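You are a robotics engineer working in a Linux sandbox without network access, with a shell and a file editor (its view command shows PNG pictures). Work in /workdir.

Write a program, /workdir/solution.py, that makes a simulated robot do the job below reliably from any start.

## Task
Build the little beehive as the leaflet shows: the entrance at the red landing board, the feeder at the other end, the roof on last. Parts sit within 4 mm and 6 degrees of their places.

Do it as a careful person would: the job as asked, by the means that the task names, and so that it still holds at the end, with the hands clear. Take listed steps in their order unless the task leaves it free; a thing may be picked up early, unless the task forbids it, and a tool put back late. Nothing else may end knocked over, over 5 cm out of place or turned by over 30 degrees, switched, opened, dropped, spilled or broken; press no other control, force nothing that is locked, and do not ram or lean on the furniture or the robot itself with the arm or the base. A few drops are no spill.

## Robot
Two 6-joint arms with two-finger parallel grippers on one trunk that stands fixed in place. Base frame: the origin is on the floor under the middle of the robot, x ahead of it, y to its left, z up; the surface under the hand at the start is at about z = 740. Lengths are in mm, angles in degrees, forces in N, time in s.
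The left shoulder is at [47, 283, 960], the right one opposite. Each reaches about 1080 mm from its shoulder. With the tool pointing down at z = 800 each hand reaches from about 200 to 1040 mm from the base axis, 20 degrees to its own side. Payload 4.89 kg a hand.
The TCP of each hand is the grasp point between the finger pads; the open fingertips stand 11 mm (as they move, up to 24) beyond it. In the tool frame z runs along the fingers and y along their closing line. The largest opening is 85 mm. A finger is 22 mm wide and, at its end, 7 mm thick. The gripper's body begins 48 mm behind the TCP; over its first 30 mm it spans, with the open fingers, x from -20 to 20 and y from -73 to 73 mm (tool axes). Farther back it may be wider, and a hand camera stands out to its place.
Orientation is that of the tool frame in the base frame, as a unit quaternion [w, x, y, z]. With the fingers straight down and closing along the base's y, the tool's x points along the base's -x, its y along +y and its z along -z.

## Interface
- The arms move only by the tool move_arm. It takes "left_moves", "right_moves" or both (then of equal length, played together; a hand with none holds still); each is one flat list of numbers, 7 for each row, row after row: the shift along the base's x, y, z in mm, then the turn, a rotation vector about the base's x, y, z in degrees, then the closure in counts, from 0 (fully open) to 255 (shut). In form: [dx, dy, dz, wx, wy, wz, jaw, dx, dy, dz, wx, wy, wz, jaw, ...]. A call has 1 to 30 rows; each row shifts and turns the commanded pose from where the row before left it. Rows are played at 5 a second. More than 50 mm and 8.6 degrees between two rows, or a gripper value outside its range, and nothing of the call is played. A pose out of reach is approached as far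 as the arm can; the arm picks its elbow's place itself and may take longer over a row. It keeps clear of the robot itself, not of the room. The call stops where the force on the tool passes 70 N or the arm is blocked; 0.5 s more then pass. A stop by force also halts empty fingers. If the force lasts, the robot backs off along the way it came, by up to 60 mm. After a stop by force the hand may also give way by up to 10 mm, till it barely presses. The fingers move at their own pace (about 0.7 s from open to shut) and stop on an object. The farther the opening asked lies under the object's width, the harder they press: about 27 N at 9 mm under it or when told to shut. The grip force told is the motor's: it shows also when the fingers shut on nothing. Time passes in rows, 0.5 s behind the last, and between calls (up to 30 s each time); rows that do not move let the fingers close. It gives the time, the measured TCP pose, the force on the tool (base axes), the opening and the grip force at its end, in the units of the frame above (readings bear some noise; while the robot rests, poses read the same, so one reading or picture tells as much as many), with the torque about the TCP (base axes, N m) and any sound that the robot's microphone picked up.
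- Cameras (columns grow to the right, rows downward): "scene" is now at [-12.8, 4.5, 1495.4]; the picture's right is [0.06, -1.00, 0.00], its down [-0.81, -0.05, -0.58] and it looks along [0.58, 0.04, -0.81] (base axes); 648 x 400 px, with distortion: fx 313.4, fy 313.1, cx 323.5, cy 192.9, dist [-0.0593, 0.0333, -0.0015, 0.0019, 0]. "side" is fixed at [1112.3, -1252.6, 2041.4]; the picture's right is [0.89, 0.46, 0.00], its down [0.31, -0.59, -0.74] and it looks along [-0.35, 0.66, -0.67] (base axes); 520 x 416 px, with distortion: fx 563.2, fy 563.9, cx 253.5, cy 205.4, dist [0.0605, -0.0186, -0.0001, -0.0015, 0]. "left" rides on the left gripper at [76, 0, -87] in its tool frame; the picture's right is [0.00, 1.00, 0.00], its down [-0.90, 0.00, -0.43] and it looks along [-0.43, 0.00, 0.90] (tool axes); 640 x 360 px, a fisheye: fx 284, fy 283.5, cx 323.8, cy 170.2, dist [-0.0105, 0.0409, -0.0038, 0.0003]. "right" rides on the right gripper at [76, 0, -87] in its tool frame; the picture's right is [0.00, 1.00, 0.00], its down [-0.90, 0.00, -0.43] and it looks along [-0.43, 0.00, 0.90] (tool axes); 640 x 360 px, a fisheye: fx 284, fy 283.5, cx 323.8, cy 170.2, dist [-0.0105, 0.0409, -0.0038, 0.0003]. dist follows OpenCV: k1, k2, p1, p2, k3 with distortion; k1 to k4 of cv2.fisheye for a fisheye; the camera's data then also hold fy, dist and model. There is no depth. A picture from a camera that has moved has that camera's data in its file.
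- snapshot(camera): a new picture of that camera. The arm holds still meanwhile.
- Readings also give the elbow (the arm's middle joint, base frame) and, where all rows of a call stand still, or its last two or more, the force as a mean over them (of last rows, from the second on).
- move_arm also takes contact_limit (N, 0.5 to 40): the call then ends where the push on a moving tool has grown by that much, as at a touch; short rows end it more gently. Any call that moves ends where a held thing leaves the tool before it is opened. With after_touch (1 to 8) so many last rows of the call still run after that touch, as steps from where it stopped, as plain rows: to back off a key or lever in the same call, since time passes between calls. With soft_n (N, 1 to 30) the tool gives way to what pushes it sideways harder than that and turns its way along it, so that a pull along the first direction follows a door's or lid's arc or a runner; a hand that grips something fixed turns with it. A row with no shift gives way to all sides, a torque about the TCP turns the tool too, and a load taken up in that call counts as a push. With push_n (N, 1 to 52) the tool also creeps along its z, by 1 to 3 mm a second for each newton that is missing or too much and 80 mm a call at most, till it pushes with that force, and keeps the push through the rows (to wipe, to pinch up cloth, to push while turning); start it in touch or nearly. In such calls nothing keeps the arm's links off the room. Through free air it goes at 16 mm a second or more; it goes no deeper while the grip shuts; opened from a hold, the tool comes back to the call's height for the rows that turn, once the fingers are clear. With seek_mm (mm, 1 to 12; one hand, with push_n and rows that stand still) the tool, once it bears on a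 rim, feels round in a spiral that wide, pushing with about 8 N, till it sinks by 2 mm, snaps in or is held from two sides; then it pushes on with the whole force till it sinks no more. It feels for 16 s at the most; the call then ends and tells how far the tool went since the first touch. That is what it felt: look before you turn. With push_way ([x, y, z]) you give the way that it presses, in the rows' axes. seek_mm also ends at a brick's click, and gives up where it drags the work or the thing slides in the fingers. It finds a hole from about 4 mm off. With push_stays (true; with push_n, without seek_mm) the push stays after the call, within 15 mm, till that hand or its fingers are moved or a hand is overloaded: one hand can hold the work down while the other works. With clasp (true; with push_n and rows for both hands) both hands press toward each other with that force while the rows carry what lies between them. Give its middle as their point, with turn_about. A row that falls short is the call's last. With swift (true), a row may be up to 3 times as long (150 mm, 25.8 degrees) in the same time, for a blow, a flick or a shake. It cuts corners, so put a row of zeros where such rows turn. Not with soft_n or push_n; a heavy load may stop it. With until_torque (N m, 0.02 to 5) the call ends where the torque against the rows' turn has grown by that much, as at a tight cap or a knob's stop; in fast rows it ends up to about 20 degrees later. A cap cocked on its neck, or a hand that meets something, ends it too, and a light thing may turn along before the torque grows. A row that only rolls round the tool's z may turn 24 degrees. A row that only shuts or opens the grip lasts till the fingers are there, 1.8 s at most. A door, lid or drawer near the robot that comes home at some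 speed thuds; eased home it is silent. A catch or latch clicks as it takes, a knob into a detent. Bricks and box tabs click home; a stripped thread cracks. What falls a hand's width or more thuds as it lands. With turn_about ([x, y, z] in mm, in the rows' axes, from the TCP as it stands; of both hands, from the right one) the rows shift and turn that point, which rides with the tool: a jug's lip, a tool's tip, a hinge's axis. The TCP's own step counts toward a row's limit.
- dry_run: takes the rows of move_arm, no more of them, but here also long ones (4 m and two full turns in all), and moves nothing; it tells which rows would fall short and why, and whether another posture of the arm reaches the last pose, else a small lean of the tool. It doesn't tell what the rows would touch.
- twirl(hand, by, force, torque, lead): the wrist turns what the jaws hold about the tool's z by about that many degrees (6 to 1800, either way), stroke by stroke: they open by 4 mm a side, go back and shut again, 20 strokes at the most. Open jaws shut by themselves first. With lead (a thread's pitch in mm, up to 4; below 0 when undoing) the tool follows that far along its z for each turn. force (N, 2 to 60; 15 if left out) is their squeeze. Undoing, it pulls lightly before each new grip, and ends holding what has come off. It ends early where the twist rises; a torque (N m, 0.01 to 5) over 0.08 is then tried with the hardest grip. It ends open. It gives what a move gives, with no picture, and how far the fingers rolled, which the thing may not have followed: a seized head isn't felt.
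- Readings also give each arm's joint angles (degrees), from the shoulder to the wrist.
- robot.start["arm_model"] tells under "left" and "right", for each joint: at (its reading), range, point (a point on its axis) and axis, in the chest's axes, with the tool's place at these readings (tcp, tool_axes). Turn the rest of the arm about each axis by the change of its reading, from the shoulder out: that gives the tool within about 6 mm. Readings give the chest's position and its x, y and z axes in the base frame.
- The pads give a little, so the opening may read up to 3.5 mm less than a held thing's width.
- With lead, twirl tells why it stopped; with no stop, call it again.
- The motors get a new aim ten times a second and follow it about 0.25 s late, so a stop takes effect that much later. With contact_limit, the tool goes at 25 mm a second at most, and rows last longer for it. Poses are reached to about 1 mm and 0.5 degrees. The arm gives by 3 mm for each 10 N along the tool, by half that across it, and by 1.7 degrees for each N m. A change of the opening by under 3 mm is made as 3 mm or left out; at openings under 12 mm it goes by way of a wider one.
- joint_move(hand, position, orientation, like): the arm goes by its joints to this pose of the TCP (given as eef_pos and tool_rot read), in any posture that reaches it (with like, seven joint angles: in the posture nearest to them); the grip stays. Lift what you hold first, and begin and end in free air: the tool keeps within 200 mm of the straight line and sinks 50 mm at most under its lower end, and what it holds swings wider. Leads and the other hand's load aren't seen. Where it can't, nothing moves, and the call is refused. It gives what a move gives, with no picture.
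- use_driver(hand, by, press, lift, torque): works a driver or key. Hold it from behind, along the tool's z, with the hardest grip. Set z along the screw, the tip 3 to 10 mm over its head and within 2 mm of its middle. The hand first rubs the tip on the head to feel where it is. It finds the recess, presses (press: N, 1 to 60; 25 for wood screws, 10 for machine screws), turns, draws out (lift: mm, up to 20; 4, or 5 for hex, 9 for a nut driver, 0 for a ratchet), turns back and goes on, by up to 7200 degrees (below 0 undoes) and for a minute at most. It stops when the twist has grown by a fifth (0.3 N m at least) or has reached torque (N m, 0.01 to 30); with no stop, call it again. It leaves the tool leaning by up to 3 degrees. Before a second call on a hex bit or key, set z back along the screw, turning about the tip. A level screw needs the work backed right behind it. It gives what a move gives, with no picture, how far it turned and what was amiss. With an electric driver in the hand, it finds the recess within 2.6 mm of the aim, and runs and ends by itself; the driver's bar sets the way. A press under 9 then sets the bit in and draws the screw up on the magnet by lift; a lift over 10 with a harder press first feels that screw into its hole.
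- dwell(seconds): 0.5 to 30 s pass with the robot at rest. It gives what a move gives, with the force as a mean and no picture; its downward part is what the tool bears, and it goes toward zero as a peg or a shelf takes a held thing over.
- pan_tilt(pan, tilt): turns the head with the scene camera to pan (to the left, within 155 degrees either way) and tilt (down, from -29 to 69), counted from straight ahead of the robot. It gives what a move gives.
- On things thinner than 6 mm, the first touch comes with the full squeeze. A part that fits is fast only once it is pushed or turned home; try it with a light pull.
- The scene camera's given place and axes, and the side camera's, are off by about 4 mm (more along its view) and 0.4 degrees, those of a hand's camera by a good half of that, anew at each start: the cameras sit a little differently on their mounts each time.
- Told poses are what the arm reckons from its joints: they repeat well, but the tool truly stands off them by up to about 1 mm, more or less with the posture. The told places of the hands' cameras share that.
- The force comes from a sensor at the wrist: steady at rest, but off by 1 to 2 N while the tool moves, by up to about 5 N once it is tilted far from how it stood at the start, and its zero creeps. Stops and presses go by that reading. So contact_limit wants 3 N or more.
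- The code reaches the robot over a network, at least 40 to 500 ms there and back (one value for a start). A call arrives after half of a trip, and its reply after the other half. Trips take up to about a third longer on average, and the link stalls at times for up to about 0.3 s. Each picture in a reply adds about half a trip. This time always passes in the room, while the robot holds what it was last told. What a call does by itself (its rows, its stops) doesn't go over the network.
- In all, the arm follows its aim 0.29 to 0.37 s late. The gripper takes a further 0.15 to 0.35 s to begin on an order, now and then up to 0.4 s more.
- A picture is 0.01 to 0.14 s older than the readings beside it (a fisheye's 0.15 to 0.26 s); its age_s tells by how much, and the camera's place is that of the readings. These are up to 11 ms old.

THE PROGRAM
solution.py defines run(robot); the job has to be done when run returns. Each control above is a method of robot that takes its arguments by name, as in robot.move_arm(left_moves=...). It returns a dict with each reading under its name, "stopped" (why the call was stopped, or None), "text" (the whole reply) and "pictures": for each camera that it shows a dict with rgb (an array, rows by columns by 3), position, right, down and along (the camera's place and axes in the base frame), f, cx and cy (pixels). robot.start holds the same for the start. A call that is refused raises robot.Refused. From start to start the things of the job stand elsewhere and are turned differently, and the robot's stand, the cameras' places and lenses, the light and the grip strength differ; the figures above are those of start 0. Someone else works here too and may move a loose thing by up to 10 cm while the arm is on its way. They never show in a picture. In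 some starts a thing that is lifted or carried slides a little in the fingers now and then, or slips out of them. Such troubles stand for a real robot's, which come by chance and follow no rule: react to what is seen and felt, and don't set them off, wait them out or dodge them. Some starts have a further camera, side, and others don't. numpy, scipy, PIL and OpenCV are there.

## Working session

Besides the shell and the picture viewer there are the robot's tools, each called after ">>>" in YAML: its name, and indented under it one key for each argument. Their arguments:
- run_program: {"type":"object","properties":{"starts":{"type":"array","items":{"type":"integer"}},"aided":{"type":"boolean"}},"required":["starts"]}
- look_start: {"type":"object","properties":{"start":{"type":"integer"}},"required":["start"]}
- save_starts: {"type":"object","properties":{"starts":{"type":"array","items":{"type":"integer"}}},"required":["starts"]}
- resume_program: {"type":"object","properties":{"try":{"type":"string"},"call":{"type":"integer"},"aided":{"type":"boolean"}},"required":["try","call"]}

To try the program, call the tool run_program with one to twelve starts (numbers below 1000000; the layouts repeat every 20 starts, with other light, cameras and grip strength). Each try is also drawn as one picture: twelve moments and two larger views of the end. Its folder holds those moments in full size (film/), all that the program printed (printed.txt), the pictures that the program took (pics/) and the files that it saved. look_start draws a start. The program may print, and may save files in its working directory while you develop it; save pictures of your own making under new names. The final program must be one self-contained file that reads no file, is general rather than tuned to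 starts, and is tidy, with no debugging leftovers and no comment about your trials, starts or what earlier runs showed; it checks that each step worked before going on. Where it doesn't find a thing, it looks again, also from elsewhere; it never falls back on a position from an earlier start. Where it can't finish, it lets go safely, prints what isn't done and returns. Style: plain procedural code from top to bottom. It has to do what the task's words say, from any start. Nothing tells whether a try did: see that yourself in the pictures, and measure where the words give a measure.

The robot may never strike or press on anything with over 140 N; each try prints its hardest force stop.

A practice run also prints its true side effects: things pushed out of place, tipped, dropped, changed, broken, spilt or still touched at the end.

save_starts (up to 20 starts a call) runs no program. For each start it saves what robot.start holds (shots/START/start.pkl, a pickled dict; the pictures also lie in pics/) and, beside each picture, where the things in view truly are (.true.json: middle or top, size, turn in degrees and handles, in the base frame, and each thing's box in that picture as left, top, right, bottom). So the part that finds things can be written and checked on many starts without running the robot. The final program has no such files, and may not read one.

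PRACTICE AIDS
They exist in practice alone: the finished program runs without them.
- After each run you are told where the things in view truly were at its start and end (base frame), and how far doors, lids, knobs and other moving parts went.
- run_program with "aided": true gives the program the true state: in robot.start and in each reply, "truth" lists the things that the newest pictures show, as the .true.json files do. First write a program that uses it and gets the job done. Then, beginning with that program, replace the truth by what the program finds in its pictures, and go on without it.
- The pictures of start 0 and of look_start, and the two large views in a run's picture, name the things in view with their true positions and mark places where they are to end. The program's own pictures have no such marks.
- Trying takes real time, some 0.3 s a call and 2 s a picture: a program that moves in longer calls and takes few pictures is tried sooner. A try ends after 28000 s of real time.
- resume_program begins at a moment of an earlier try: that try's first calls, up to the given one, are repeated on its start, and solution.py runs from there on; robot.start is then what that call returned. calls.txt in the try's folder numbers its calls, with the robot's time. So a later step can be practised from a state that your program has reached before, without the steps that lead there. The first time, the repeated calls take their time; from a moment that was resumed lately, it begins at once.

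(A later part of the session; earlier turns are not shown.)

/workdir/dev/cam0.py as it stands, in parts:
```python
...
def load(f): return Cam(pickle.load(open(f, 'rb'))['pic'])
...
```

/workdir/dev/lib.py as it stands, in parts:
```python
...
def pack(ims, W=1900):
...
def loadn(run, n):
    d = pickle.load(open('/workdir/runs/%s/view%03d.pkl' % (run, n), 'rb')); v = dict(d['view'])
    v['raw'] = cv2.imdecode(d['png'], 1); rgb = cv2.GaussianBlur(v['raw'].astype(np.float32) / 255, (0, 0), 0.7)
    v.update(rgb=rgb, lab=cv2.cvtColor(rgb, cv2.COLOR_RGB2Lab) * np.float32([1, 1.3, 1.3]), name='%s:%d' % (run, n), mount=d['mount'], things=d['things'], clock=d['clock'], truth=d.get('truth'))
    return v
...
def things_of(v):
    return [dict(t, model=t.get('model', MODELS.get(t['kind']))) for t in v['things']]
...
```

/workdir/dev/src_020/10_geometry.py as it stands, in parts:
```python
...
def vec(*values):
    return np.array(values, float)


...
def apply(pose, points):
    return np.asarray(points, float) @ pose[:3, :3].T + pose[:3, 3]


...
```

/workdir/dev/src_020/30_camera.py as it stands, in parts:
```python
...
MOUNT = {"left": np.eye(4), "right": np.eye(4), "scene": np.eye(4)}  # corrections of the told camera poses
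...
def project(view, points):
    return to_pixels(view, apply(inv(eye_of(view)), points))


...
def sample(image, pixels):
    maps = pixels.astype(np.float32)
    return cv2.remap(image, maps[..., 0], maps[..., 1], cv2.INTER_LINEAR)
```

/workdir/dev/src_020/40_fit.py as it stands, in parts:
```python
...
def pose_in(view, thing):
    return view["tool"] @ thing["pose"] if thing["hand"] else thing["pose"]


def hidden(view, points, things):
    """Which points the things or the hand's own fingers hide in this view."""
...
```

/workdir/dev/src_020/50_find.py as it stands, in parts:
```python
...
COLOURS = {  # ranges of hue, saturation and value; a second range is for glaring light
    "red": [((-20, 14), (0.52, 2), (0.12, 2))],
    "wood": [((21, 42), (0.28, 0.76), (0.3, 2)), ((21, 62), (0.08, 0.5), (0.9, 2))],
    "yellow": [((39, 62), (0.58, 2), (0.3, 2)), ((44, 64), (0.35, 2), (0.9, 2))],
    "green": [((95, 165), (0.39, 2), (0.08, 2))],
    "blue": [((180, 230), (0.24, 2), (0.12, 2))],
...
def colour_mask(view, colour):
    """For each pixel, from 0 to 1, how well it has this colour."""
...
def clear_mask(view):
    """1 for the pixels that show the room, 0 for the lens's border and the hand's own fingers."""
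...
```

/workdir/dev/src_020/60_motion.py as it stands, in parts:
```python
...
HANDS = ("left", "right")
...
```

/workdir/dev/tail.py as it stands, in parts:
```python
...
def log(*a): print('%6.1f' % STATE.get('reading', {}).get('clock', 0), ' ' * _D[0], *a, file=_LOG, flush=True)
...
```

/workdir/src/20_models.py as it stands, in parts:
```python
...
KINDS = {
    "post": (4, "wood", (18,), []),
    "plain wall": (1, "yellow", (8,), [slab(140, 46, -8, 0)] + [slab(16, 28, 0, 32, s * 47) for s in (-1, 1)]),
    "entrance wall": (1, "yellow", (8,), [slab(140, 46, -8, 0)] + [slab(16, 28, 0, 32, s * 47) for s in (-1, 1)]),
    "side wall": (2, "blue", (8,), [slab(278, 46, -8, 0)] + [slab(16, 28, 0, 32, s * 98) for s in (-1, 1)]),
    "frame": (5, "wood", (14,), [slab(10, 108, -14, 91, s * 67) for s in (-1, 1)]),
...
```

View /workdir/runs/021_start63/film.png

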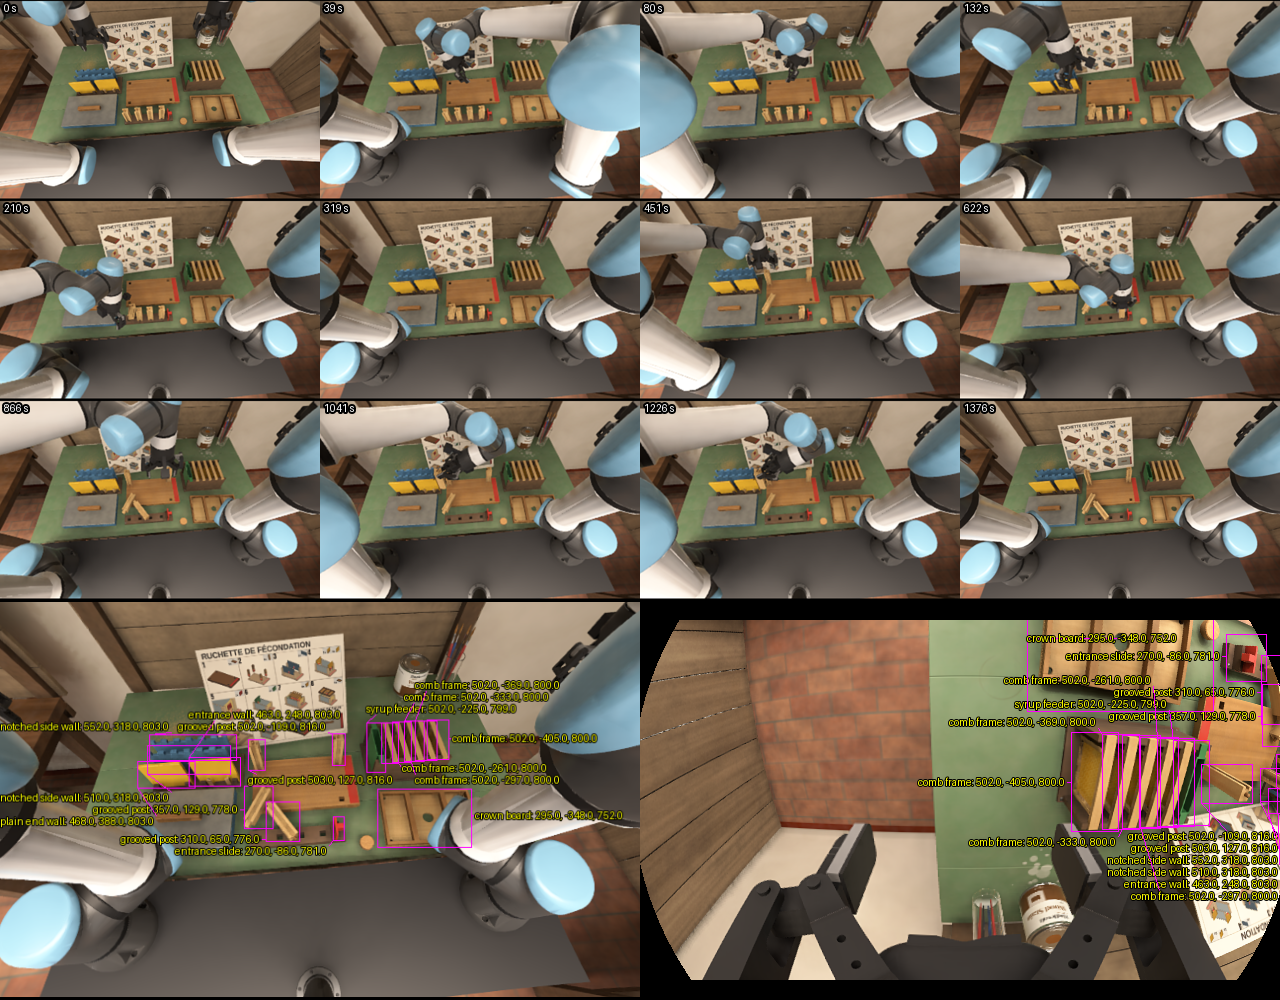

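```bash
cd /workdir; f() { awk -v a=$2 -v b=$3 '$1>=a && $1<b' runs/$1/log.txt | grep -v "^ *[0-9.]* *\([<>] sight\|[<>] park\|> find\|> choose\)" | cut -c1-${4:-200}; }; f 021_start64 395 560 | grep -v " \. " | head -60; grep "< find (" runs/021_start64/log.txt | head -4 | cut -c1-200
```

```text
 395.0    < let_go None
 395.0    > sits (left, side wall[702.0, 10.4, 762.4, -0.0, -0.1, -90.1]m0.58, floor[634.7, 10.1, 763.4, 0.0, 0.0, -89.9])
 395.0     LOOK 48 left 
 395.0     best floor  1 d [0.0, -0.1, -0.1, 0.0, -0.0, -0.0] sup 0.49
 395.0     best floor  1 d [0.0, -0.1, -0.1, 0.0, -0.0, -0.0] sup 0.49
 395.0     best side wall  1 d [-1.6, 0.2, -0.7, -0.0, -0.0, -0.1] sup 0.59
 395.0     best side wall  18 d [0.9, 0.0, 3.5, 0.0, -1.1, -0.0] sup 0.55
 395.0    < sits True side wall[701.9, 11.7, 762.7, -0.0, 0.0, -90.1]m0.59
 395.0   < deliver True
 395.0  < fit_part True
 395.0  > fit_part (plain wall, [-118.0, 0.0, 0.0, 0.0, 0.0, 90.0])
 395.0   < choose (left, plain wall[668.5, 388.0, 746.2, -0.3, -0.1, 90.4]m0.44, grip[0.0, -0.0, 92.4, 180.0, 0.0, -0.0], [-118.0, 0.0, 0.0, 0.0, 0.0, -90.0])
 395.0   > take (left, plain wall[668.5, 388.0, 746.2, -0.3, -0.1, 90.4]m0.44, grip[0.0, -0.0, 92.4, 180.0, 0.0, -0.0])
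 400.2    LOOK 49 left 
 400.2    fit plain wall  d [-0.29, -0.45, -0.06, 0.0, -0.01, -0.31] sup 0.67 n 56 [669.0, 387.8, 746.2, -0.3, -0.1, 90.1]
 400.2    > lose (plain wall[669.0, 387.8, 746.2, -0.3, -0.1, 90.1]m0.15)
 400.2     > search_for (plain wall, [669.0, 387.8, 746.2, -0.3, -0.1, 90.1])
 408.5      LOOK 50 left 
 412.6      LOOK 51 left 
 416.7      LOOK 52 left 
 416.7      < find ()
 422.1      LOOK 53 left 
 425.2      LOOK 54 left 
 428.5      LOOK 55 left 
 431.5      LOOK 56 left 
 438.7      LOOK 57 right 
 441.8      LOOK 58 right 
 445.1      LOOK 59 right 
 448.2      LOOK 60 right 
 448.2      < find (plain wall[668.1, 388.0, 745.2, 0.2, 0.1, 90.0]m0.40)
 471.1      LOOK 61 left 
 475.9      LOOK 62 left 
 480.4      LOOK 63 left 
 484.9      LOOK 64 left 
 484.9      fit plain wall  d [-0.06, 0.09, 0.55, 0.01, -0.12, -0.05] sup 0.52 n 520 [668.0, 388.1, 745.8, 0.2, -0.0, 89.9]
 484.9      fit rails  d [-0.24, -0.91, -0.47, 0.0, -0.0, 0.0] sup 0.08 n 231 [668.9, 387.8, 745.3, 0.2, -0.0, 89.9]
 484.9      fit rails  d [0.18, -1.11, -0.32, 0.0, 0.0, 0.0] sup 0.10 n 270 [666.8, 387.9, 745.5, -0.2, 0.0, -90.1]
 494.6      LOOK 65 left 
 497.6      LOOK 66 left 
 500.9      LOOK 67 left 
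 503.9      LOOK 68 left 
 511.7      LOOK 69 right 
 514.8      LOOK 70 right 
 518.1      LOOK 71 right 
 521.0      LOOK 72 right 
 521.0      < find (plain wall[668.2, 387.8, 745.6, 0.0, 0.3, 90.1]m0.34)
 551.1      LOOK 73 left 
 555.8      LOOK 74 left 
  81.5   < find (post[469.7, 130.5, 757.1, -0.2, 0.3, -90.6]m0.50, post[469.7, 14.3, 756.7, -0.0, 0.2, -90.1]m0.50, post[470.0, -43.9, 757.3, -0.0, -0.2, -89.3]m0.50, post[469.6, 72.3, 757.0, -0.3, 0.
  81.5   < find (plain wall[668.5, 388.0, 746.2, -0.3, -0.1, 90.4]m0.44)
  81.5   < find (entrance wall[668.7, 248.2, 747.4, -0.1, -0.0, -89.9]m0.41)
  81.5   < find (side wall[710.5, 318.4, 746.6, 0.0, -0.2, 89.9]m0.41, side wall[752.0, 318.3, 746.4, 0.4, -0.1, 90.0]m0.39)
```

```bash
cd /workdir; cat > dev/cm.py <<'EOF'
import sys
exec(open('/workdir/dev/lib.py').read())
run,colour=sys.argv[1:3]; ims=[]
for n in sys.argv[3:]:
    v=loadn(run,int(n)); m=colour_mask(v,colour)
    ims.append(v['raw'][::-1,::-1,::-1].copy()); ims.append(cv2.cvtColor((m[::-1,::-1]*255).astype(np.uint8),cv2.COLOR_GRAY2BGR))
cv2.imwrite('/workdir/v/a.png',pack(ims,1300))
EOF
python dev/cm.py 021_start64 yellow 49 50 62; python - <<'EOF'
exec(open('/workdir/dev/lib.py').read())
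for n in (10,11,49,50,61,62):
    v=loadn('021_start64',n); MOUNT.update(v['mount']); hsv=cv2.cvtColor(v['rgb'],cv2.COLOR_RGB2HSV)
    for nm,P in (('top',[(668,y,858) for y in (350,388,420)]),('near',[(663,y,800) for y in (350,388,420)]),('far',[(673,y,800) for y in (350,388,420)])):
        px=project(v,vec(*P))[None]; print(n,nm,sample(hsv,px)[0].round(2).tolist())
EOF
```

```text
10 top [[38.150001525878906, 0.75, 0.8999999761581421], [38.40999984741211, 0.7699999809265137, 0.9300000071525574], [37.65999984741211, 0.7599999904632568, 0.9100000262260437]]
10 near [[39.150001525878906, 0.8299999833106995, 0.8799999952316284], [39.400001525878906, 0.8299999833106995, 0.8700000047683716], [39.2599983215332, 0.8299999833106995, 0.8799999952316284]]
10 far [[39.18000030517578, 0.8199999928474426, 0.8700000047683716], [39.04999923706055, 0.8199999928474426, 0.8700000047683716], [39.290000915527344, 0.8299999833106995, 0.8600000143051147]]
11 top [[37.880001068115234, 0.7599999904632568, 0.9399999976158142], [38.209999084472656, 0.7900000214576721, 0.9200000166893005], [37.5099983215332, 0.7799999713897705, 0.8999999761581421]]
11 near [[37.84000015258789, 0.75, 0.7900000214576721], [38.16999816894531, 0.75, 0.8600000143051147], [38.13999938964844, 0.7400000095367432, 0.8100000023841858]]
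11 far [[37.88999938964844, 0.7400000095367432, 0.9800000190734863], [38.290000915527344, 0.7599999904632568, 0.9700000286102295], [37.970001220703125, 0.7799999713897705, 0.9300000071525574]]
49 top [[38.20000076293945, 0.7900000214576721, 0.800000011920929], [37.310001373291016, 0.800000011920929, 0.7300000190734863], [37.0099983215332, 0.7900000214576721, 0.7099999785423279]]
49 near [[37.58000183105469, 0.7699999809265137, 0.7900000214576721], [37.220001220703125, 0.7799999713897705, 0.7099999785423279], [38.790000915527344, 0.7799999713897705, 0.8500000238418579]]
49 far [[37.27000045776367, 0.8299999833106995, 0.5600000023841858], [35.880001068115234, 0.8199999928474426, 0.5299999713897705], [37.08000183105469, 0.8299999833106995, 0.5600000023841858]]
50 top [[38.060001373291016, 0.7699999809265137, 0.9100000262260437], [38.220001220703125, 0.800000011920929, 0.8999999761581421], [37.939998626708984, 0.7699999809265137, 0.8999999761581421]]
50 near [[37.63999938964844, 0.7300000190734863, 0.8199999928474426], [38.09000015258789, 0.7300000190734863, 0.8299999833106995], [38.0, 0.7099999785423279, 0.7900000214576721]]
50 far [[37.81999969482422, 0.7699999809265137, 0.9100000262260437], [38.290000915527344, 0.7900000214576721, 0.9100000262260437], [38.41999816894531, 0.800000011920929, 0.9200000166893005]]
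61 top [[36.369998931884766, 0.699999988079071, 0.8600000143051147], [36.560001373291016, 0.7300000190734863, 0.8700000047683716], [37.540000915527344, 0.7300000190734863, 0.8600000143051147]]
61 near [[37.380001068115234, 0.8899999856948853, 0.3400000035762787], [36.689998626708984, 0.8799999952316284, 0.3799999952316284], [37.150001525878906, 0.8600000143051147, 0.4000000059604645]]
61 far [[37.08000183105469, 0.8600000143051147, 0.3700000047683716], [36.939998626708984, 0.8700000047683716, 0.38999998569488525], [36.709999084472656, 0.8600000143051147, 0.4000000059604645]]
62 top [[35.900001525878906, 0.8100000023841858, 0.5899999737739563], [37.66999816894531, 0.8299999833106995, 0.6899999976158142], [37.060001373291016, 0.8100000023841858, 0.7099999785423279]]
62 near [[39.470001220703125, 0.8199999928474426, 0.7799999713897705], [38.9900016784668, 0.8199999928474426, 0.800000011920929], [39.33000183105469, 0.8199999928474426, 0.8199999928474426]]
62 far [[39.060001373291016, 0.8100000023841858, 0.75], [39.22999954223633, 0.8199999928474426, 0.7599999904632568], [39.380001068115234, 0.8199999928474426, 0.7799999713897705]]
```

View /workdir/v/a.png

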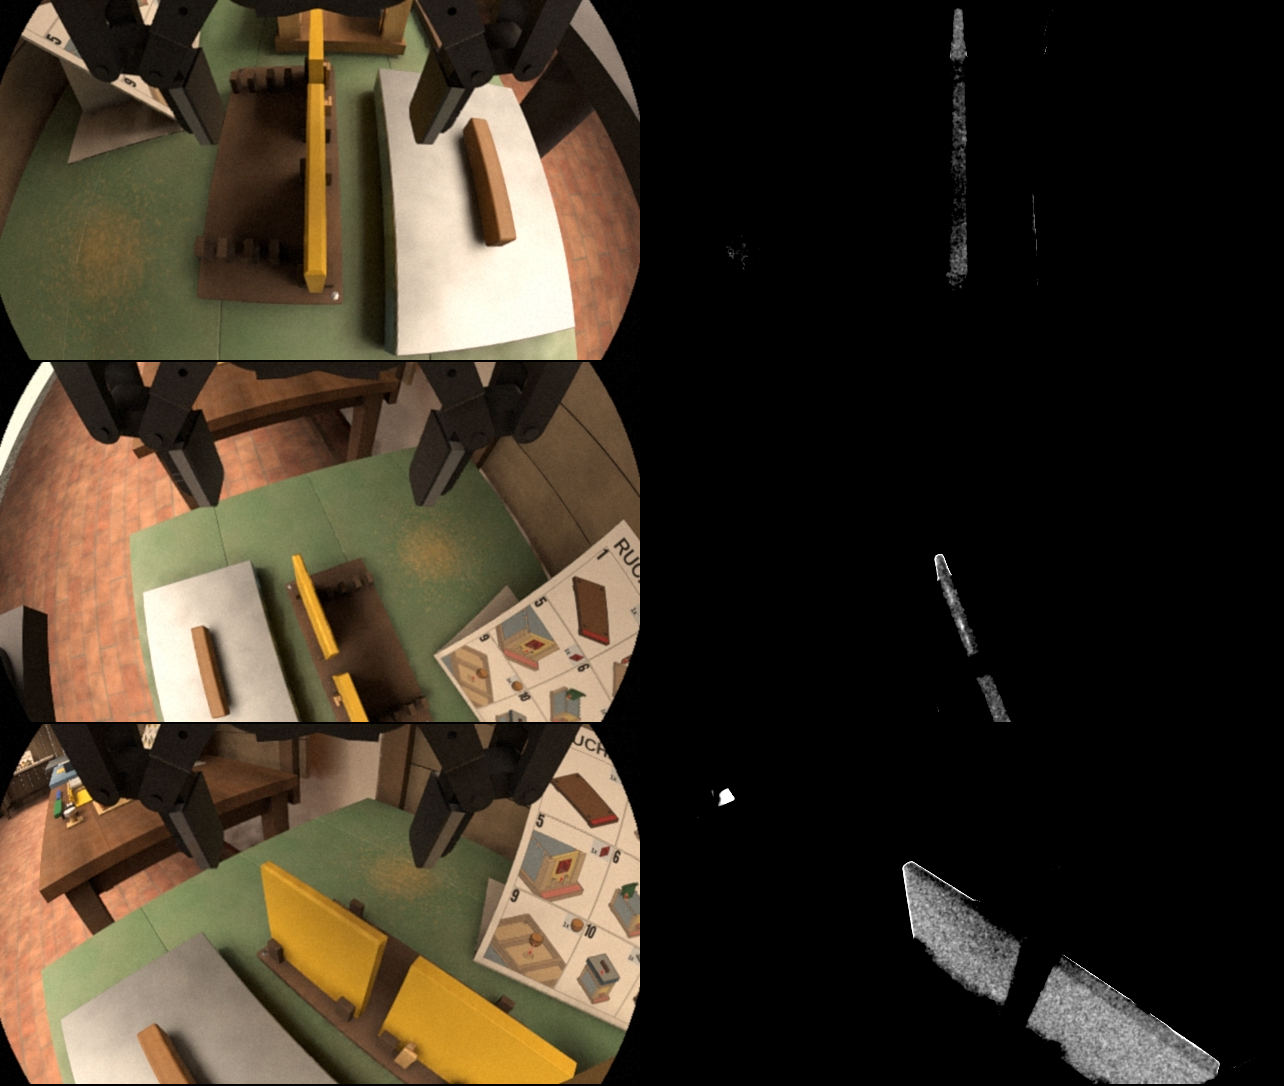

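```bash
cd /workdir; cat > dev/t41.py <<'EOF'
import os; os.environ['OMP_NUM_THREADS']=os.environ['OPENBLAS_NUM_THREADS']='1'
exec(open('/workdir/dev/lib.py').read())
cv2.setNumThreads(1)
def samples(thing, v, others):
    boxes, rng = thing["model"]["boxes"], np.random.default_rng(1)
    if thing["kind"] in ("frame", "roof"): boxes = boxes[:1]
    chosen = rng.choice(boxes, 150, p=np.ptp(boxes, axis=2).prod(1) / np.ptp(boxes, axis=2).prod(1).sum())
    inside = rng.uniform(chosen[:, :, 0], chosen[:, :, 1])
    if thing["kind"] == "roof": inside[:, 2] = boxes[0, 2, 1] - 1
    if thing["kind"] == "floor": inside = np.c_[rng.uniform(-100,100,150),rng.uniform(-55,55,150),np.zeros(150)]
    points = apply(pose_in(v, thing), inside); pixels = project(v, points)[None]
    shown = sample(clear_mask(v), pixels)[0] > 0.9
    shown[shown] = ~hidden(v, points[shown], [t for t in others if t is not thing and t["kind"] != "table"])
    return sample(v['rgb'], pixels)[0, shown]
def one(run):
    try:
        n=19
        while len(loadn(run,n)['things'])<10: n+=1
    except Exception as e: return None
    ref=loadn(run,n); MOUNT.update(ref['mount']); th=things_of(ref); out=[]
    for k in range(1,n):
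        v=loadn(run,k)
        for t in th:
            if t['kind'] in KINDS or t['kind'] in('floor','leaflet'):
                s=samples(t,v,th)
                if len(s)>15: out.append((k,v['camera'],t['kind'],s))
    return run,out
if __name__=='__main__':
    from multiprocessing import Pool
    runs=sorted(os.path.basename(os.path.dirname(p)) for p in glob.glob('/workdir/runs/0*/view019.pkl'))
    seen={}
    for r in runs: seen[r.split('start')[1]]=r
    R=[r for r in Pool().map(one,sorted(seen.values())) if r]; pickle.dump(R,open('/workdir/dev/colours.pkl','wb')); print(len(R),[r[0] for r in R])
EOF
time python dev/t41.py; df -h /workdir | tail -1
```

```text
51 ['011_start12', '011_start14', '011_start8', '013_start16', '013_start20', '013_start22', '013_start23', '013_start27', '013_start29', '013_start31', '013_start34', '016_start41', '016_start42', '016_start43', '016_start44', '016_start45', '016_start46', '016_start47', '016_start48', '016_start49', '016_start51', '016_start53', '016_start55', '018_start15', '018_start2', '018_start5', '019_start1', '019_start10', '019_start13', '020_start0', '020_start11', '020_start17', '020_start18', '020_start19', '020_start3', '020_start4', '020_start6', '020_start7', '020_start9', '021_start60', '021_start61', '021_start62', '021_start63', '021_start64', '021_start66', '021_start67', '021_start69', '021_start71', '021_start73', '021_start78', '021_start79']
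/dev/vda        252G  9.7G   72G  12% /
real	0m40.313s
user	1m7.166s
sys	0m3.201s
```

```bash
cd /workdir; cat > dev/t42.py <<'EOF'
exec(open('/workdir/dev/lib.py').read())
R=pickle.load(open('/workdir/dev/colours.pkl','rb'))
def hsv(c):
    h=cv2.cvtColor(np.float32(c).reshape(1,-1,3),cv2.COLOR_RGB2HSV)[0]; h[:,0]=(h[:,0]+60)%360-60; return h
F={}
for run,out in R:
    for cam in HANDS:
        s=[o[3] for o in out if o[1]==cam and o[2]=='floor']
        if s: F[run,cam]=np.median(np.vstack(s),0)
A=np.array(list(F.values())); ch=A/np.exp(np.log(A).mean(1,keepdims=True)); REF=np.median(ch,0); print('floor chroma',REF,ch.std(0),ch.min(0),ch.max(0),'value',np.percentile(A[:,0],[0,5,50,95,100]))
for kind in ['floor','leaflet']+list(KINDS):
    rows=[]
    for run,out in R:
        for cam in HANDS:
            s=[o[3] for o in out if o[1]==cam and o[2]==kind]
            if not s or sum(map(len,s))<150: continue
            s=np.vstack(s); f=F[run,cam]; g=REF/(f/np.exp(np.log(f).mean()))
            rows.append(np.r_[np.median(hsv(s),0),np.median(hsv(s*g),0)])
    rows=np.array(rows); P=np.percentile(rows,[0,5,50,95,100],axis=0)
    print('%-14s'%kind,len(rows),'\n   raw H',P[:,0].round(0),'S',P[:,1],'V',P[:,2],'\n   bal H',P[:,3].round(0),'S',P[:,4])
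EOF
python dev/t42.py
```

```text
floor chroma [1.45 1.06 0.65] [0.06 0.01 0.03] [1.3  1.03 0.6 ] [1.58 1.09 0.74] value [0.52 0.57 0.71 0.84 0.93]
floor          102 
   raw H [28. 28. 31. 33. 36.] S [0.44 0.47 0.55 0.6  0.62] V [0.52 0.57 0.71 0.84 0.93] 
   bal H [31. 31. 31. 31. 31.] S [0.54 0.54 0.55 0.55 0.56]
leaflet        102 
   raw H [ 30.  31.  39.  71. 146.] S [0.04 0.06 0.15 0.24 0.29] V [0.4  0.49 0.7  0.84 0.93] 
   bal H [34. 36. 39. 44. 47.] S [0.1  0.12 0.16 0.19 0.21]
post           102 
   raw H [30. 30. 33. 35. 38.] S [0.48 0.52 0.6  0.64 0.69] V [0.3  0.34 0.48 0.62 0.66] 
   bal H [32. 32. 33. 34. 35.] S [0.56 0.57 0.59 0.62 0.63]
plain wall     102 
   raw H [39. 41. 45. 52. 56.] S [0.45 0.54 0.69 0.75 0.79] V [0.63 0.72 0.89 0.99 1.  ] 
   bal H [42. 43. 44. 52. 55.] S [0.47 0.53 0.7  0.74 0.75]
entrance wall  102 
   raw H [39. 41. 44. 51. 55.] S [0.46 0.57 0.7  0.76 0.8 ] V [0.63 0.73 0.88 0.99 1.  ] 
   bal H [42. 42. 44. 52. 53.] S [0.48 0.55 0.71 0.75 0.76]
side wall      102 
   raw H [199. 201. 205. 209. 212.] S [0.3  0.34 0.41 0.5  0.51] V [0.2  0.24 0.32 0.39 0.43] 
   bal H [201. 203. 205. 207. 207.] S [0.34 0.36 0.41 0.45 0.47]
frame          102 
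   raw H [31. 33. 35. 39. 46.] S [0.36 0.39 0.48 0.55 0.57] V [0.39 0.49 0.72 0.94 1.  ] 
   bal H [34. 34. 35. 37. 44.] S [0.39 0.46 0.48 0.51 0.53]
feeder         102 
   raw H [ 95. 102. 113. 128. 136.] S [0.42 0.43 0.46 0.5  0.53] V [0.21 0.22 0.34 0.44 0.47] 
   bal H [ 99. 103. 112. 122. 127.] S [0.43 0.44 0.46 0.48 0.51]
crown board    102 
   raw H [29. 30. 32. 35. 37.] S [0.39 0.44 0.52 0.59 0.62] V [0.43 0.51 0.64 0.83 0.92] 
   bal H [31. 31. 32. 33. 34.] S [0.48 0.49 0.53 0.55 0.56]
roof           102 
   raw H [ 27.  31.  47. 196. 219.] S [0.02 0.03 0.09 0.16 0.21] V [0.4  0.46 0.62 0.77 0.79] 
   bal H [39. 40. 45. 68. 84.] S [0.04 0.04 0.08 0.12 0.13]
cork           102 
   raw H [29. 30. 32. 37. 50.] S [0.34 0.44 0.54 0.59 0.62] V [0.64 0.68 0.83 0.99 1.  ] 
   bal H [31. 31. 32. 36. 49.] S [0.35 0.45 0.54 0.55 0.57]
slide          102 
   raw H [ 2.  4.  7.  9. 10.] S [0.55 0.58 0.68 0.78 0.84] V [0.28 0.35 0.57 0.83 0.95] 
   bal H [ 5.  5.  7.  9. 10.] S [0.58 0.6  0.67 0.78 0.82]
```

```bash
cd /workdir; cat > dev/t43.py <<'EOF'
exec(open('/workdir/dev/t41.py').read().split('def one')[0])
import re
F=pickle.load(open('/workdir/dev/floorcol.pkl','rb'))
def flat(v,th,pts):
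    px=project(v,pts)[None]; shown=sample(clear_mask(v),px)[0]>0.9
    shown[shown]=~hidden(v,pts[shown],[t for t in th if t['kind'] not in('table',)]); return sample(v['rgb'],px)[0,shown]
def one(run):
    L=open('/workdir/runs/%s/log.txt'%run).read().split('\n'); out=[]; want=None
    for i,l in enumerate(L):
        m=re.search(r'> (take|sits) \((\w+), ([a-z ]+)\[([^\]]*)\]',l)
        if m: want=(m[1],m[3],vec(*eval(m[4])[:3]))
        m=re.search(r'LOOK (\d+) (\w+)',l)
        if m and want:
            ok=next((x for x in L[i:] if '< '+want[0]+' ' in x),'')
            try: v=loadn(run,int(m[1]))
            except Exception: continue
            MOUNT.update(v['mount']); th=things_of(v); ts=[t for t in th if t['kind']==want[1]]
            if ts and ('True' in ok or run=='021_start64'):
                t=min(ts,key=lambda t:np.linalg.norm(t['pose'][:3,3]-want[2])); out.append((want[0],int(m[1]),v['camera'],want[1],samples(t,v,th)))
            want=None
    n=19
    while len(loadn(run,n)['things'])<10: n+=1
    ref=loadn(run,n); MOUNT.update(ref['mount']); th=things_of(ref); hive=th[0]; rng=np.random.default_rng(0)
    for k in (1,2,3,4,10,11,12,13):
        v=loadn(run,k); pts=hive['pose'][:3,3]+np.c_[rng.uniform(-170,120,600),rng.uniform(-450,450,600),np.full(600,-23.5)]
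        out.append(('survey',k,v['camera'],'table',flat(v,th,pts)))
        for t in th:
            if t['kind']=='post rack': out.append(('survey',k,v['camera'],'rack',flat(v,th,apply(t['pose'],np.c_[rng.uniform(-220,-20,100),rng.uniform(-22,22,100),np.full(100,.5)]))))
    return run,out
if __name__=='__main__':
    from multiprocessing import Pool
    R=Pool().map(one,sorted({k[0] for k in F})); pickle.dump(R,open('/workdir/dev/colours2.pkl','wb'))
EOF
echo "pickle.dump(F,open('/workdir/dev/floorcol.pkl','wb'))" >> dev/t42.py; python dev/t42.py | head -1; time python dev/t43.py
cat > dev/t44.py <<'EOF'
exec(open('/workdir/dev/lib.py').read())
F=pickle.load(open('/workdir/dev/floorcol.pkl','rb')); REF=np.float32([.71,.52,.32])
D={}
for run,out in pickle.load(open('/workdir/dev/colours.pkl','rb')):
    for cam in HANDS:
        for kind in list(KINDS)+['leaflet']:
            s=[o[3] for o in out if o[1]==cam and o[2]==kind]
            if s and sum(map(len,s))>150: D.setdefault((kind,'survey'),[]).append((run,0,cam,np.vstack(s)))
for run,out in pickle.load(open('/workdir/dev/colours2.pkl','rb')):
    for w,n,cam,kind,s in out:
        if len(s)>8: D.setdefault((kind,w),[]).append((run,n,cam,s))
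def hsv(c):
    h=cv2.cvtColor(np.float32(c).reshape(1,-1,3),cv2.COLOR_RGB2HSV)[0]; h[:,0]=(h[:,0]+60)%360-60; return h
def bal(run,cam,s,mode):
    if mode==0: return hsv(s)
    g=REF/F[run,cam]
    if mode==1: g=g/np.exp(np.log(g).mean())
    return hsv(s*g)
def share(h,ranges):
    return np.clip(.5+np.min([np.minimum(h-r[:,0],r[:,1]-h)/np.float32([4,.08,.1]) for r in np.float32(ranges)],2).max(0),0,1).sum()/(len(h)+5)
if __name__=='__main__':
  for (kind,w),L in sorted(D.items()):
    col=KINDS[kind][1] if kind in KINDS else {'leaflet':'white','table':'green','rack':'wood'}[kind]
    M=np.array([np.median(bal(r,c,s,2),0) for r,n,c,s in L]); P=np.percentile(M,[1,50,99],axis=0)
    print('%-14s %-6s %3d'%(kind,w,len(L)),*[np.percentile([share(bal(r,c,s,m),COLOURS[col]) for r,n,c,s in L],[0,3,50] if kind not in('table','rack') else [50,97,100]) for m in (0,1,2)],'H',P[:,0].round(),'S',P[:,1],'V',P[:,2])
EOF
python dev/t44.py
```

```text
floor chroma [1.45 1.06 0.65] [0.06 0.01 0.03] [1.3  1.03 0.6 ] [1.58 1.09 0.74] value [0.52 0.57 0.71 0.84 0.93]
cork           sits    32 [0.95 0.95 0.96] [0.95 0.95 0.96] [0.93 0.95 0.95] H [31. 31. 36.] S [0.47 0.54 0.56] V [0.73 0.79 0.89]
cork           survey 102 [0.92 0.94 0.97] [0.91 0.94 0.98] [0.13 0.89 0.98] H [31. 32. 44.] S [0.39 0.54 0.56] V [0.71 0.83 1.01]
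cork           take    34 [0.92 0.95 0.97] [0.93 0.96 0.97] [0.89 0.9  0.97] H [29. 31. 36.] S [0.47 0.55 0.63] V [0.36 0.79 0.98]
crown board    sits    33 [0.8  0.85 0.9 ] [0.81 0.85 0.91] [0.65 0.81 0.9 ] H [31. 32. 34.] S [0.47 0.53 0.54] V [0.61 0.69 0.76]
crown board    survey 102 [0.66 0.76 0.93] [0.65 0.74 0.93] [0.75 0.84 0.93] H [31. 32. 33.] S [0.48 0.53 0.56] V [0.54 0.65 0.77]
crown board    take    39 [0.79 0.8  0.87] [0.81 0.81 0.87] [0.75 0.82 0.87] H [31. 33. 34.] S [0.48 0.51 0.53] V [0.57 0.67 0.81]
entrance wall  sits    37 [0.63 0.86 0.92] [0.84 0.89 0.92] [0.84 0.89 0.92] H [42. 43. 45.] S [0.67 0.76 0.78] V [0.8  0.91 1.02]
entrance wall  survey 102 [0.34 0.63 0.9 ] [0.53 0.65 0.89] [0.27 0.34 0.89] H [42. 44. 52.] S [0.5  0.71 0.76] V [0.72 0.89 1.01]
entrance wall  take    47 [0.36 0.71 0.93] [0.85 0.86 0.92] [0.85 0.86 0.92] H [41. 42. 44.] S [0.72 0.75 0.78] V [0.62 0.79 0.95]
feeder         sits    33 [0.22 0.33 0.46] [0.3  0.31 0.46] [0.29 0.3  0.45] H [101. 115. 124.] S [0.36 0.41 0.46] V [0.21 0.3  0.47]
feeder         survey 102 [0.49 0.55 0.74] [0.52 0.59 0.77] [0.52 0.58 0.76] H [ 99. 112. 126.] S [0.43 0.45 0.48] V [0.23 0.33 0.45]
feeder         take    45 [0.39 0.41 0.73] [0.4  0.41 0.68] [0.41 0.41 0.67] H [116. 123. 126.] S [0.39 0.43 0.48] V [0.27 0.38 0.5 ]
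frame          sits   165 [0.88 0.9  0.96] [0.65 0.9  0.96] [0.07 0.36 0.96] H [34. 35. 53.] S [0.28 0.46 0.49] V [0.74 0.85 0.96]
frame          survey 102 [0.54 0.77 0.98] [0.71 0.78 0.98] [0.43 0.82 0.98] H [34. 35. 39.] S [0.41 0.48 0.52] V [0.49 0.72 0.86]
frame          take   177 [0.95 0.96 0.96] [0.86 0.94 0.96] [0.17 0.74 0.96] H [34. 35. 49.] S [0.36 0.48 0.51] V [0.64 0.79 0.92]
leaflet        survey 102 [0.02 0.24 0.69] [0.48 0.58 0.67] [0.47 0.58 0.68] H [35. 38. 45.] S [0.1  0.16 0.2 ] V [0.48 0.72 0.79]
plain wall     sits    37 [0.57 0.83 0.95] [0.75 0.81 0.94] [0.58 0.64 0.94] H [42. 43. 49.] S [0.6  0.74 0.76] V [0.79 0.93 1.05]
plain wall     survey 102 [0.39 0.62 0.94] [0.52 0.64 0.95] [0.21 0.32 0.95] H [42. 44. 54.] S [0.48 0.7  0.75] V [0.76 0.89 1.01]
plain wall     take    41 [0.1  0.18 0.94] [0.87 0.88 0.95] [0.65 0.87 0.95] H [41. 42. 46.] S [0.63 0.72 0.76] V [0.67 0.87 1.01]
post           sits   184 [0.3  0.58 0.96] [0.29 0.59 0.95] [0.33 0.64 0.96] H [31. 34. 37.] S [0.46 0.53 0.6 ] V [0.39 0.59 0.94]
post           survey 102 [0.51 0.69 0.96] [0.42 0.68 0.97] [0.84 0.89 0.96] H [32. 33. 34.] S [0.57 0.59 0.62] V [0.39 0.48 0.58]
post           take   205 [0.45 0.55 0.96] [0.48 0.54 0.96] [0.51 0.59 0.96] H [31. 33. 39.] S [0.4  0.54 0.6 ] V [0.38 0.52 0.89]
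rack           survey 204 [0.75 0.85 0.87] [0.78 0.85 0.87] [0.79 0.84 0.86] H [27. 29. 32.] S [0.36 0.41 0.45] V [0.36 0.46 0.58]
roof           sits    31 [0.75 0.76 0.83] [0.72 0.74 0.84] [0.8  0.81 0.83] H [38. 48. 81.] S [0.04 0.07 0.1 ] V [0.47 0.56 0.7 ]
roof           survey 102 [0.87 0.87 0.91] [0.87 0.88 0.91] [0.88 0.88 0.91] H [38. 44. 77.] S [0.04 0.08 0.13] V [0.49 0.63 0.72]
roof           take    39 [0.66 0.7  0.83] [0.65 0.7  0.83] [0.79 0.8  0.83] H [40. 47. 84.] S [0.04 0.07 0.1 ] V [0.45 0.61 0.73]
side wall      sits    80 [0.91 0.94 0.96] [0.94 0.95 0.96] [0.94 0.95 0.96] H [203. 206. 208.] S [0.38 0.43 0.47] V [0.46 0.58 0.68]
side wall      survey 102 [0.54 0.59 0.72] [0.61 0.64 0.72] [0.59 0.61 0.73] H [202. 205. 207.] S [0.34 0.41 0.46] V [0.24 0.32 0.39]
side wall      take   102 [0.9  0.92 0.96] [0.92 0.94 0.96] [0.93 0.94 0.96] H [203. 206. 208.] S [0.38 0.42 0.47] V [0.37 0.55 0.7 ]
slide          sits    54 [0.82 0.84 0.92] [0.82 0.84 0.92] [0.82 0.85 0.92] H [5. 7. 9.] S [0.71 0.84 0.89] V [0.29 0.4  0.75]
slide          survey 102 [0.52 0.58 0.86] [0.59 0.62 0.85] [0.59 0.62 0.85] H [ 5.  7. 10.] S [0.58 0.67 0.81] V [0.32 0.6  0.93]
slide          take    58 [0.84 0.87 0.93] [0.85 0.87 0.93] [0.86 0.88 0.93] H [5. 7. 9.] S [0.65 0.79 0.83] V [0.35 0.49 0.96]
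table          survey 408 [0.   0.   0.01] [0.   0.   0.01] [0.   0.   0.01] H [58. 77. 90.] S [0.27 0.29 0.37] V [0.26 0.36 0.46]
real	0m43.628s
user	1m11.983s
sys	0m5.003s
```

```bash
cd /workdir; cat > dev/t45.py <<'EOF'
exec(open('/workdir/dev/t44.py').read().split("if __name__")[0])
def bal(run,cam,s):
    g=REF/F[run,cam]; return hsv(s*g/min(1,g.mean()))
for col,alts in {'green':[[((95,165),(.39,2),(.08,2))],[((97,165),(.33,2),(.08,2))],[((100,165),(.30,2),(.08,2))],[((95,165),(.39,2),(.08,2)),((106,165),(.28,2),(.08,2))]],'yellow':[COLOURS['yellow'],[((38.5,62),(.55,2),(.3,2)),((44,64),(.33,2),(.88,2))]],'wood':[COLOURS['wood']],'white':[COLOURS['white'],[((-90,400),(-1,.24),(.3,2))]]}.items():
  for (kind,w),L in sorted(D.items()):
    c=KINDS[kind][1] if kind in KINDS else {'leaflet':'white','table':'green','rack':'wood'}[kind]
    neg=(col=='green' and kind=='table') or (col=='yellow' and kind in('frame','post')) or (col=='white' and kind=='table')
    if c==col or neg: print(col,'%-14s %-6s'%(kind,w),*[np.percentile([share(bal(r,cm,s),a) for r,n,cm,s in L],[0,3,50] if not neg else [50,97,100]) for a in alts])
EOF
python dev/t45.py
```

```text
green feeder         sits   [0.3  0.31 0.46] [0.39 0.43 0.57] [0.31 0.42 0.57] [0.46 0.52 0.63]
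green feeder         survey [0.52 0.59 0.77] [0.52 0.64 0.82] [0.46 0.55 0.78] [0.57 0.67 0.83]
green feeder         take   [0.41 0.41 0.68] [0.51 0.54 0.87] [0.54 0.59 0.9 ] [0.59 0.63 0.89]
green table          survey [0.   0.   0.01] [0.   0.01 0.01] [0.   0.01 0.02] [0.   0.01 0.01]
yellow entrance wall  sits   [0.84 0.89 0.92] [0.87 0.89 0.93]
yellow entrance wall  survey [0.53 0.68 0.89] [0.65 0.82 0.91]
yellow entrance wall  take   [0.85 0.86 0.92] [0.9  0.9  0.93]
yellow frame          sits   [0.   0.1  0.15] [0.   0.14 0.26]
yellow frame          survey [0.   0.01 0.22] [0.   0.02 0.32]
yellow frame          take   [0.   0.07 0.31] [0.   0.08 0.45]
yellow plain wall     sits   [0.75 0.81 0.94] [0.88 0.91 0.95]
yellow plain wall     survey [0.52 0.64 0.96] [0.65 0.79 0.97]
yellow plain wall     take   [0.87 0.88 0.95] [0.93 0.93 0.96]
yellow post           sits   [0. 0. 0.] [0. 0. 0.]
yellow post           survey [0.   0.01 0.01] [0.   0.01 0.02]
yellow post           take   [0.   0.02 0.14] [0.   0.07 0.18]
wood cork           sits   [0.95 0.95 0.96]
wood cork           survey [0.94 0.95 0.98]
wood cork           take   [0.93 0.96 0.97]
wood crown board    sits   [0.86 0.87 0.91]
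wood crown board    survey [0.84 0.85 0.94]
wood crown board    take   [0.84 0.86 0.88]
wood frame          sits   [0.65 0.9  0.97]
wood frame          survey [0.79 0.85 0.98]
wood frame          take   [0.85 0.94 0.96]
wood post           sits   [0.33 0.64 0.96]
wood post           survey [0.84 0.89 0.97]
wood post           take   [0.57 0.59 0.96]
wood rack           survey [0.56 0.61 0.8 ]
white leaflet        survey [0.48 0.6  0.69] [0.58 0.63 0.71]
white table          survey [0.02 0.06 0.12] [0.07 0.17 0.24]
```

```bash
cd /workdir; f() { awk -v a=$2 -v b=$3 '$1>=a && $1<b' runs/$1/log.txt | grep -v "^ *[0-9.]* *\([<>] sight\|[<>] park\|> find\|> choose\)" | cut -c1-${4:-200}; }; f 021_start79 135 165 | grep -v "best floor" | head -50; f 021_start79 165 520 | grep "find\|STOP\|take\|choose" | cut -c1-260 | head
```

```text
 136.7    . 48 l 6  [370.1, 130.7, 876.0] err [-0.3, 0.1, -0.6] [0.0, -0.0, -0.0] F [-0.1, 0.2, -1.2] [-0.03, -0.02, 0.0] w 28.2 40.0 
 136.7   < take True post[-0.1, 0.0, 94.6, 180.0, 0.0, -0.0]m0.51
 136.7   > deliver (post[-0.1, 0.0, 94.6, 180.0, 0.0, -0.0]m0.51, floor[535.4, 10.2, 763.6, 0.0, 0.0, -90.0], [118.0, 67.0, 0.0, 0.0, 0.0, 0.0])
 136.7    > lower (post[-0.1, 0.0, 94.6, 180.0, 0.0, -0.0]m0.51, floor[535.4, 10.2, 763.6, 0.0, 0.0, -90.0], [118.0, 67.0, 0.0, 0.0, 0.0, 0.0])
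 142.3     . 49 l 23  [602.9, -108.0, 904.5] err [0.5, -0.2, 0.4] [0.2, -0.1, -0.0] F [-0.3, 0.1, -0.2] [0.01, -0.05, 0.0] w 28.2 40.0 
 142.3      LOOK 20 left TRUE grooved post off [-1.0, -1.3, 1.6] yaw -0.0 tilt 0
 142.3      best post left 1 d [-0.0, 0.1, -0.0, -0.0, 0.1, -0.0] sup 0.46
 142.3      best post left 9 d [0.1, 0.1, -0.3, -0.0, 0.1, -0.0] sup 0.46
 142.3      best post left 4 d [0.8, 0.1, -0.4, -0.0, 0.6, -0.1] sup 0.47
 145.7     . 51 l 7 cl8 [602.1, -107.0, 885.8] err [-0.5, 0.7, -0.4] [-0.2, -0.0, 0.0] F [0.1, 0.0, -0.2] [0.01, 0.02, 0.01] w 28.2 40.0 
 145.7      LOOK 21 left TRUE grooved post off [-0.0, -0.9, 1.3] yaw 0.0 tilt 0
 145.7      best post left 1 d [0.2, 0.0, 0.2, -0.0, 0.2, -0.0] sup 0.45
 145.7      best post left 9 d [0.2, 0.0, 0.1, -0.0, 0.3, -0.0] sup 0.45
 145.7      best post left 4 d [0.8, 0.0, -0.3, -0.1, 0.5, -0.1] sup 0.45
 148.7     . 53 l 6 cl8 [602.3, -108.4, 878.4] err [-0.1, -0.7, 0.5] [0.1, -0.1, -0.0] F [0.0, -0.2, -0.2] [0.04, 0.01, 0.01] w 28.2 40.0 
 152.5     . 54 l 14 cl8 [602.7, -107.7, 863.9] err [0.3, -0.0, -0.0] [0.1, -0.1, -0.0] F [-0.6, 0.2, -0.1] [-0.02, -0.08, 0.01] w 28.2 40.0 
 152.5      LOOK 22 left TRUE grooved post off [-0.6, -0.6, 1.0] yaw 0.1 tilt 0
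 152.5      best post left 1 d [0.1, 0.0, 0.0, -0.0, -0.1, -0.0] sup 0.45
 152.5      best post left 9 d [0.2, 0.0, -0.2, -0.0, -0.1, -0.0] sup 0.45
 152.5      best post left 4 d [0.7, -0.0, -0.4, -0.0, 0.1, -0.0] sup 0.45
 152.5     height 6.01 lean 0.2
 156.3     . 56 l 9 cl10 [603.3, -107.4, 857.4] err [0.9, 0.8, 2.5] [-0.0, 0.3, -0.0] F [-0.3, 0.5, 4.1] [0.06, -0.06, 0.01] w 28.2 40.0 
 156.3     height -0.49 lean 0.3
 156.3    < lower True
 156.3    > let_go (post[-0.0, -0.0, 94.4, -179.9, 0.2, 0.1]m0.51)
 158.7     . 57 l 4  [603.2, -107.3, 857.4] err [-0.1, 0.1, 0.0] [0.0, 0.0, 0.0] F [-0.2, 0.0, 0.0] [0.01, -0.03, -0.01] w 32.0 0.0 
 161.2     . 58 l 8  [603.0, -107.5, 912.5] err [-0.6, 0.1, -1.9] [0.1, -0.1, -0.0] F [-0.3, 0.1, -0.7] [0.01, -0.03, 0.0] w 32.0 0.0 
 163.8     . 59 l 4  [602.9, -107.5, 912.4] err [-0.1, 0.0, -0.1] [-0.1, 0.1, 0.0] F [-0.3, 0.1, -0.8] [-0.01, -0.04, -0.01] w 84.8 0.0 
 163.8    < let_go None
 163.8    > sits (left, post[602.8, -107.1, 763.1, -0.3, -0.0, -90.1]m0.51, floor[535.4, 10.2, 763.5, 0.0, 0.0, -90.0])
 163.8     LOOK 23 left 
 163.8     best post  1 d [-0.7, 0.2, -0.5, 0.1, 0.0, -0.0] sup 0.47
 163.8     best post  9 d [0.5, -0.0, 1.2, 0.0, 0.2, -0.0] sup 0.41
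 163.8    < sits False post[602.6, -107.1, 763.0, 0.1, 0.0, -90.0]m0.17
 163.8    > lose (post[602.6, -107.1, 763.0, 0.1, 0.0, -90.0]m0.17)
 163.8     > search_for (post, [602.6, -107.1, 763.0, 0.1, 0.0, -90.0])
 177.9      < find (post[486.8, -220.5, 769.7, 3.8, -22.6, 87.3]m0.31, post[387.6, -368.4, 763.9, -1.1, -75.5, -95.0]m0.26)
 286.6      < find (post[280.4, 406.8, 763.3, 73.7, -81.5, 16.5]m0.53, post[281.4, 66.9, 770.9, 68.4, -81.3, 21.7]m0.46, post[370.8, -15.5, 757.6, -0.8, -1.2, -0.7]m0.43, post[351.1, -421.7, 781.0, 89
 457.4      < find (post[371.1, 41.6, 757.8, -1.3, -1.3, -0.3]m0.34, post[461.4, -410.2, 780.5, 89.9, -17.9, -91.3]m0.34, post[370.9, -15.2, 757.6, -0.6, -1.3, -1.1]m0.33, post[279.9, 373.4, 756.8, 90
```

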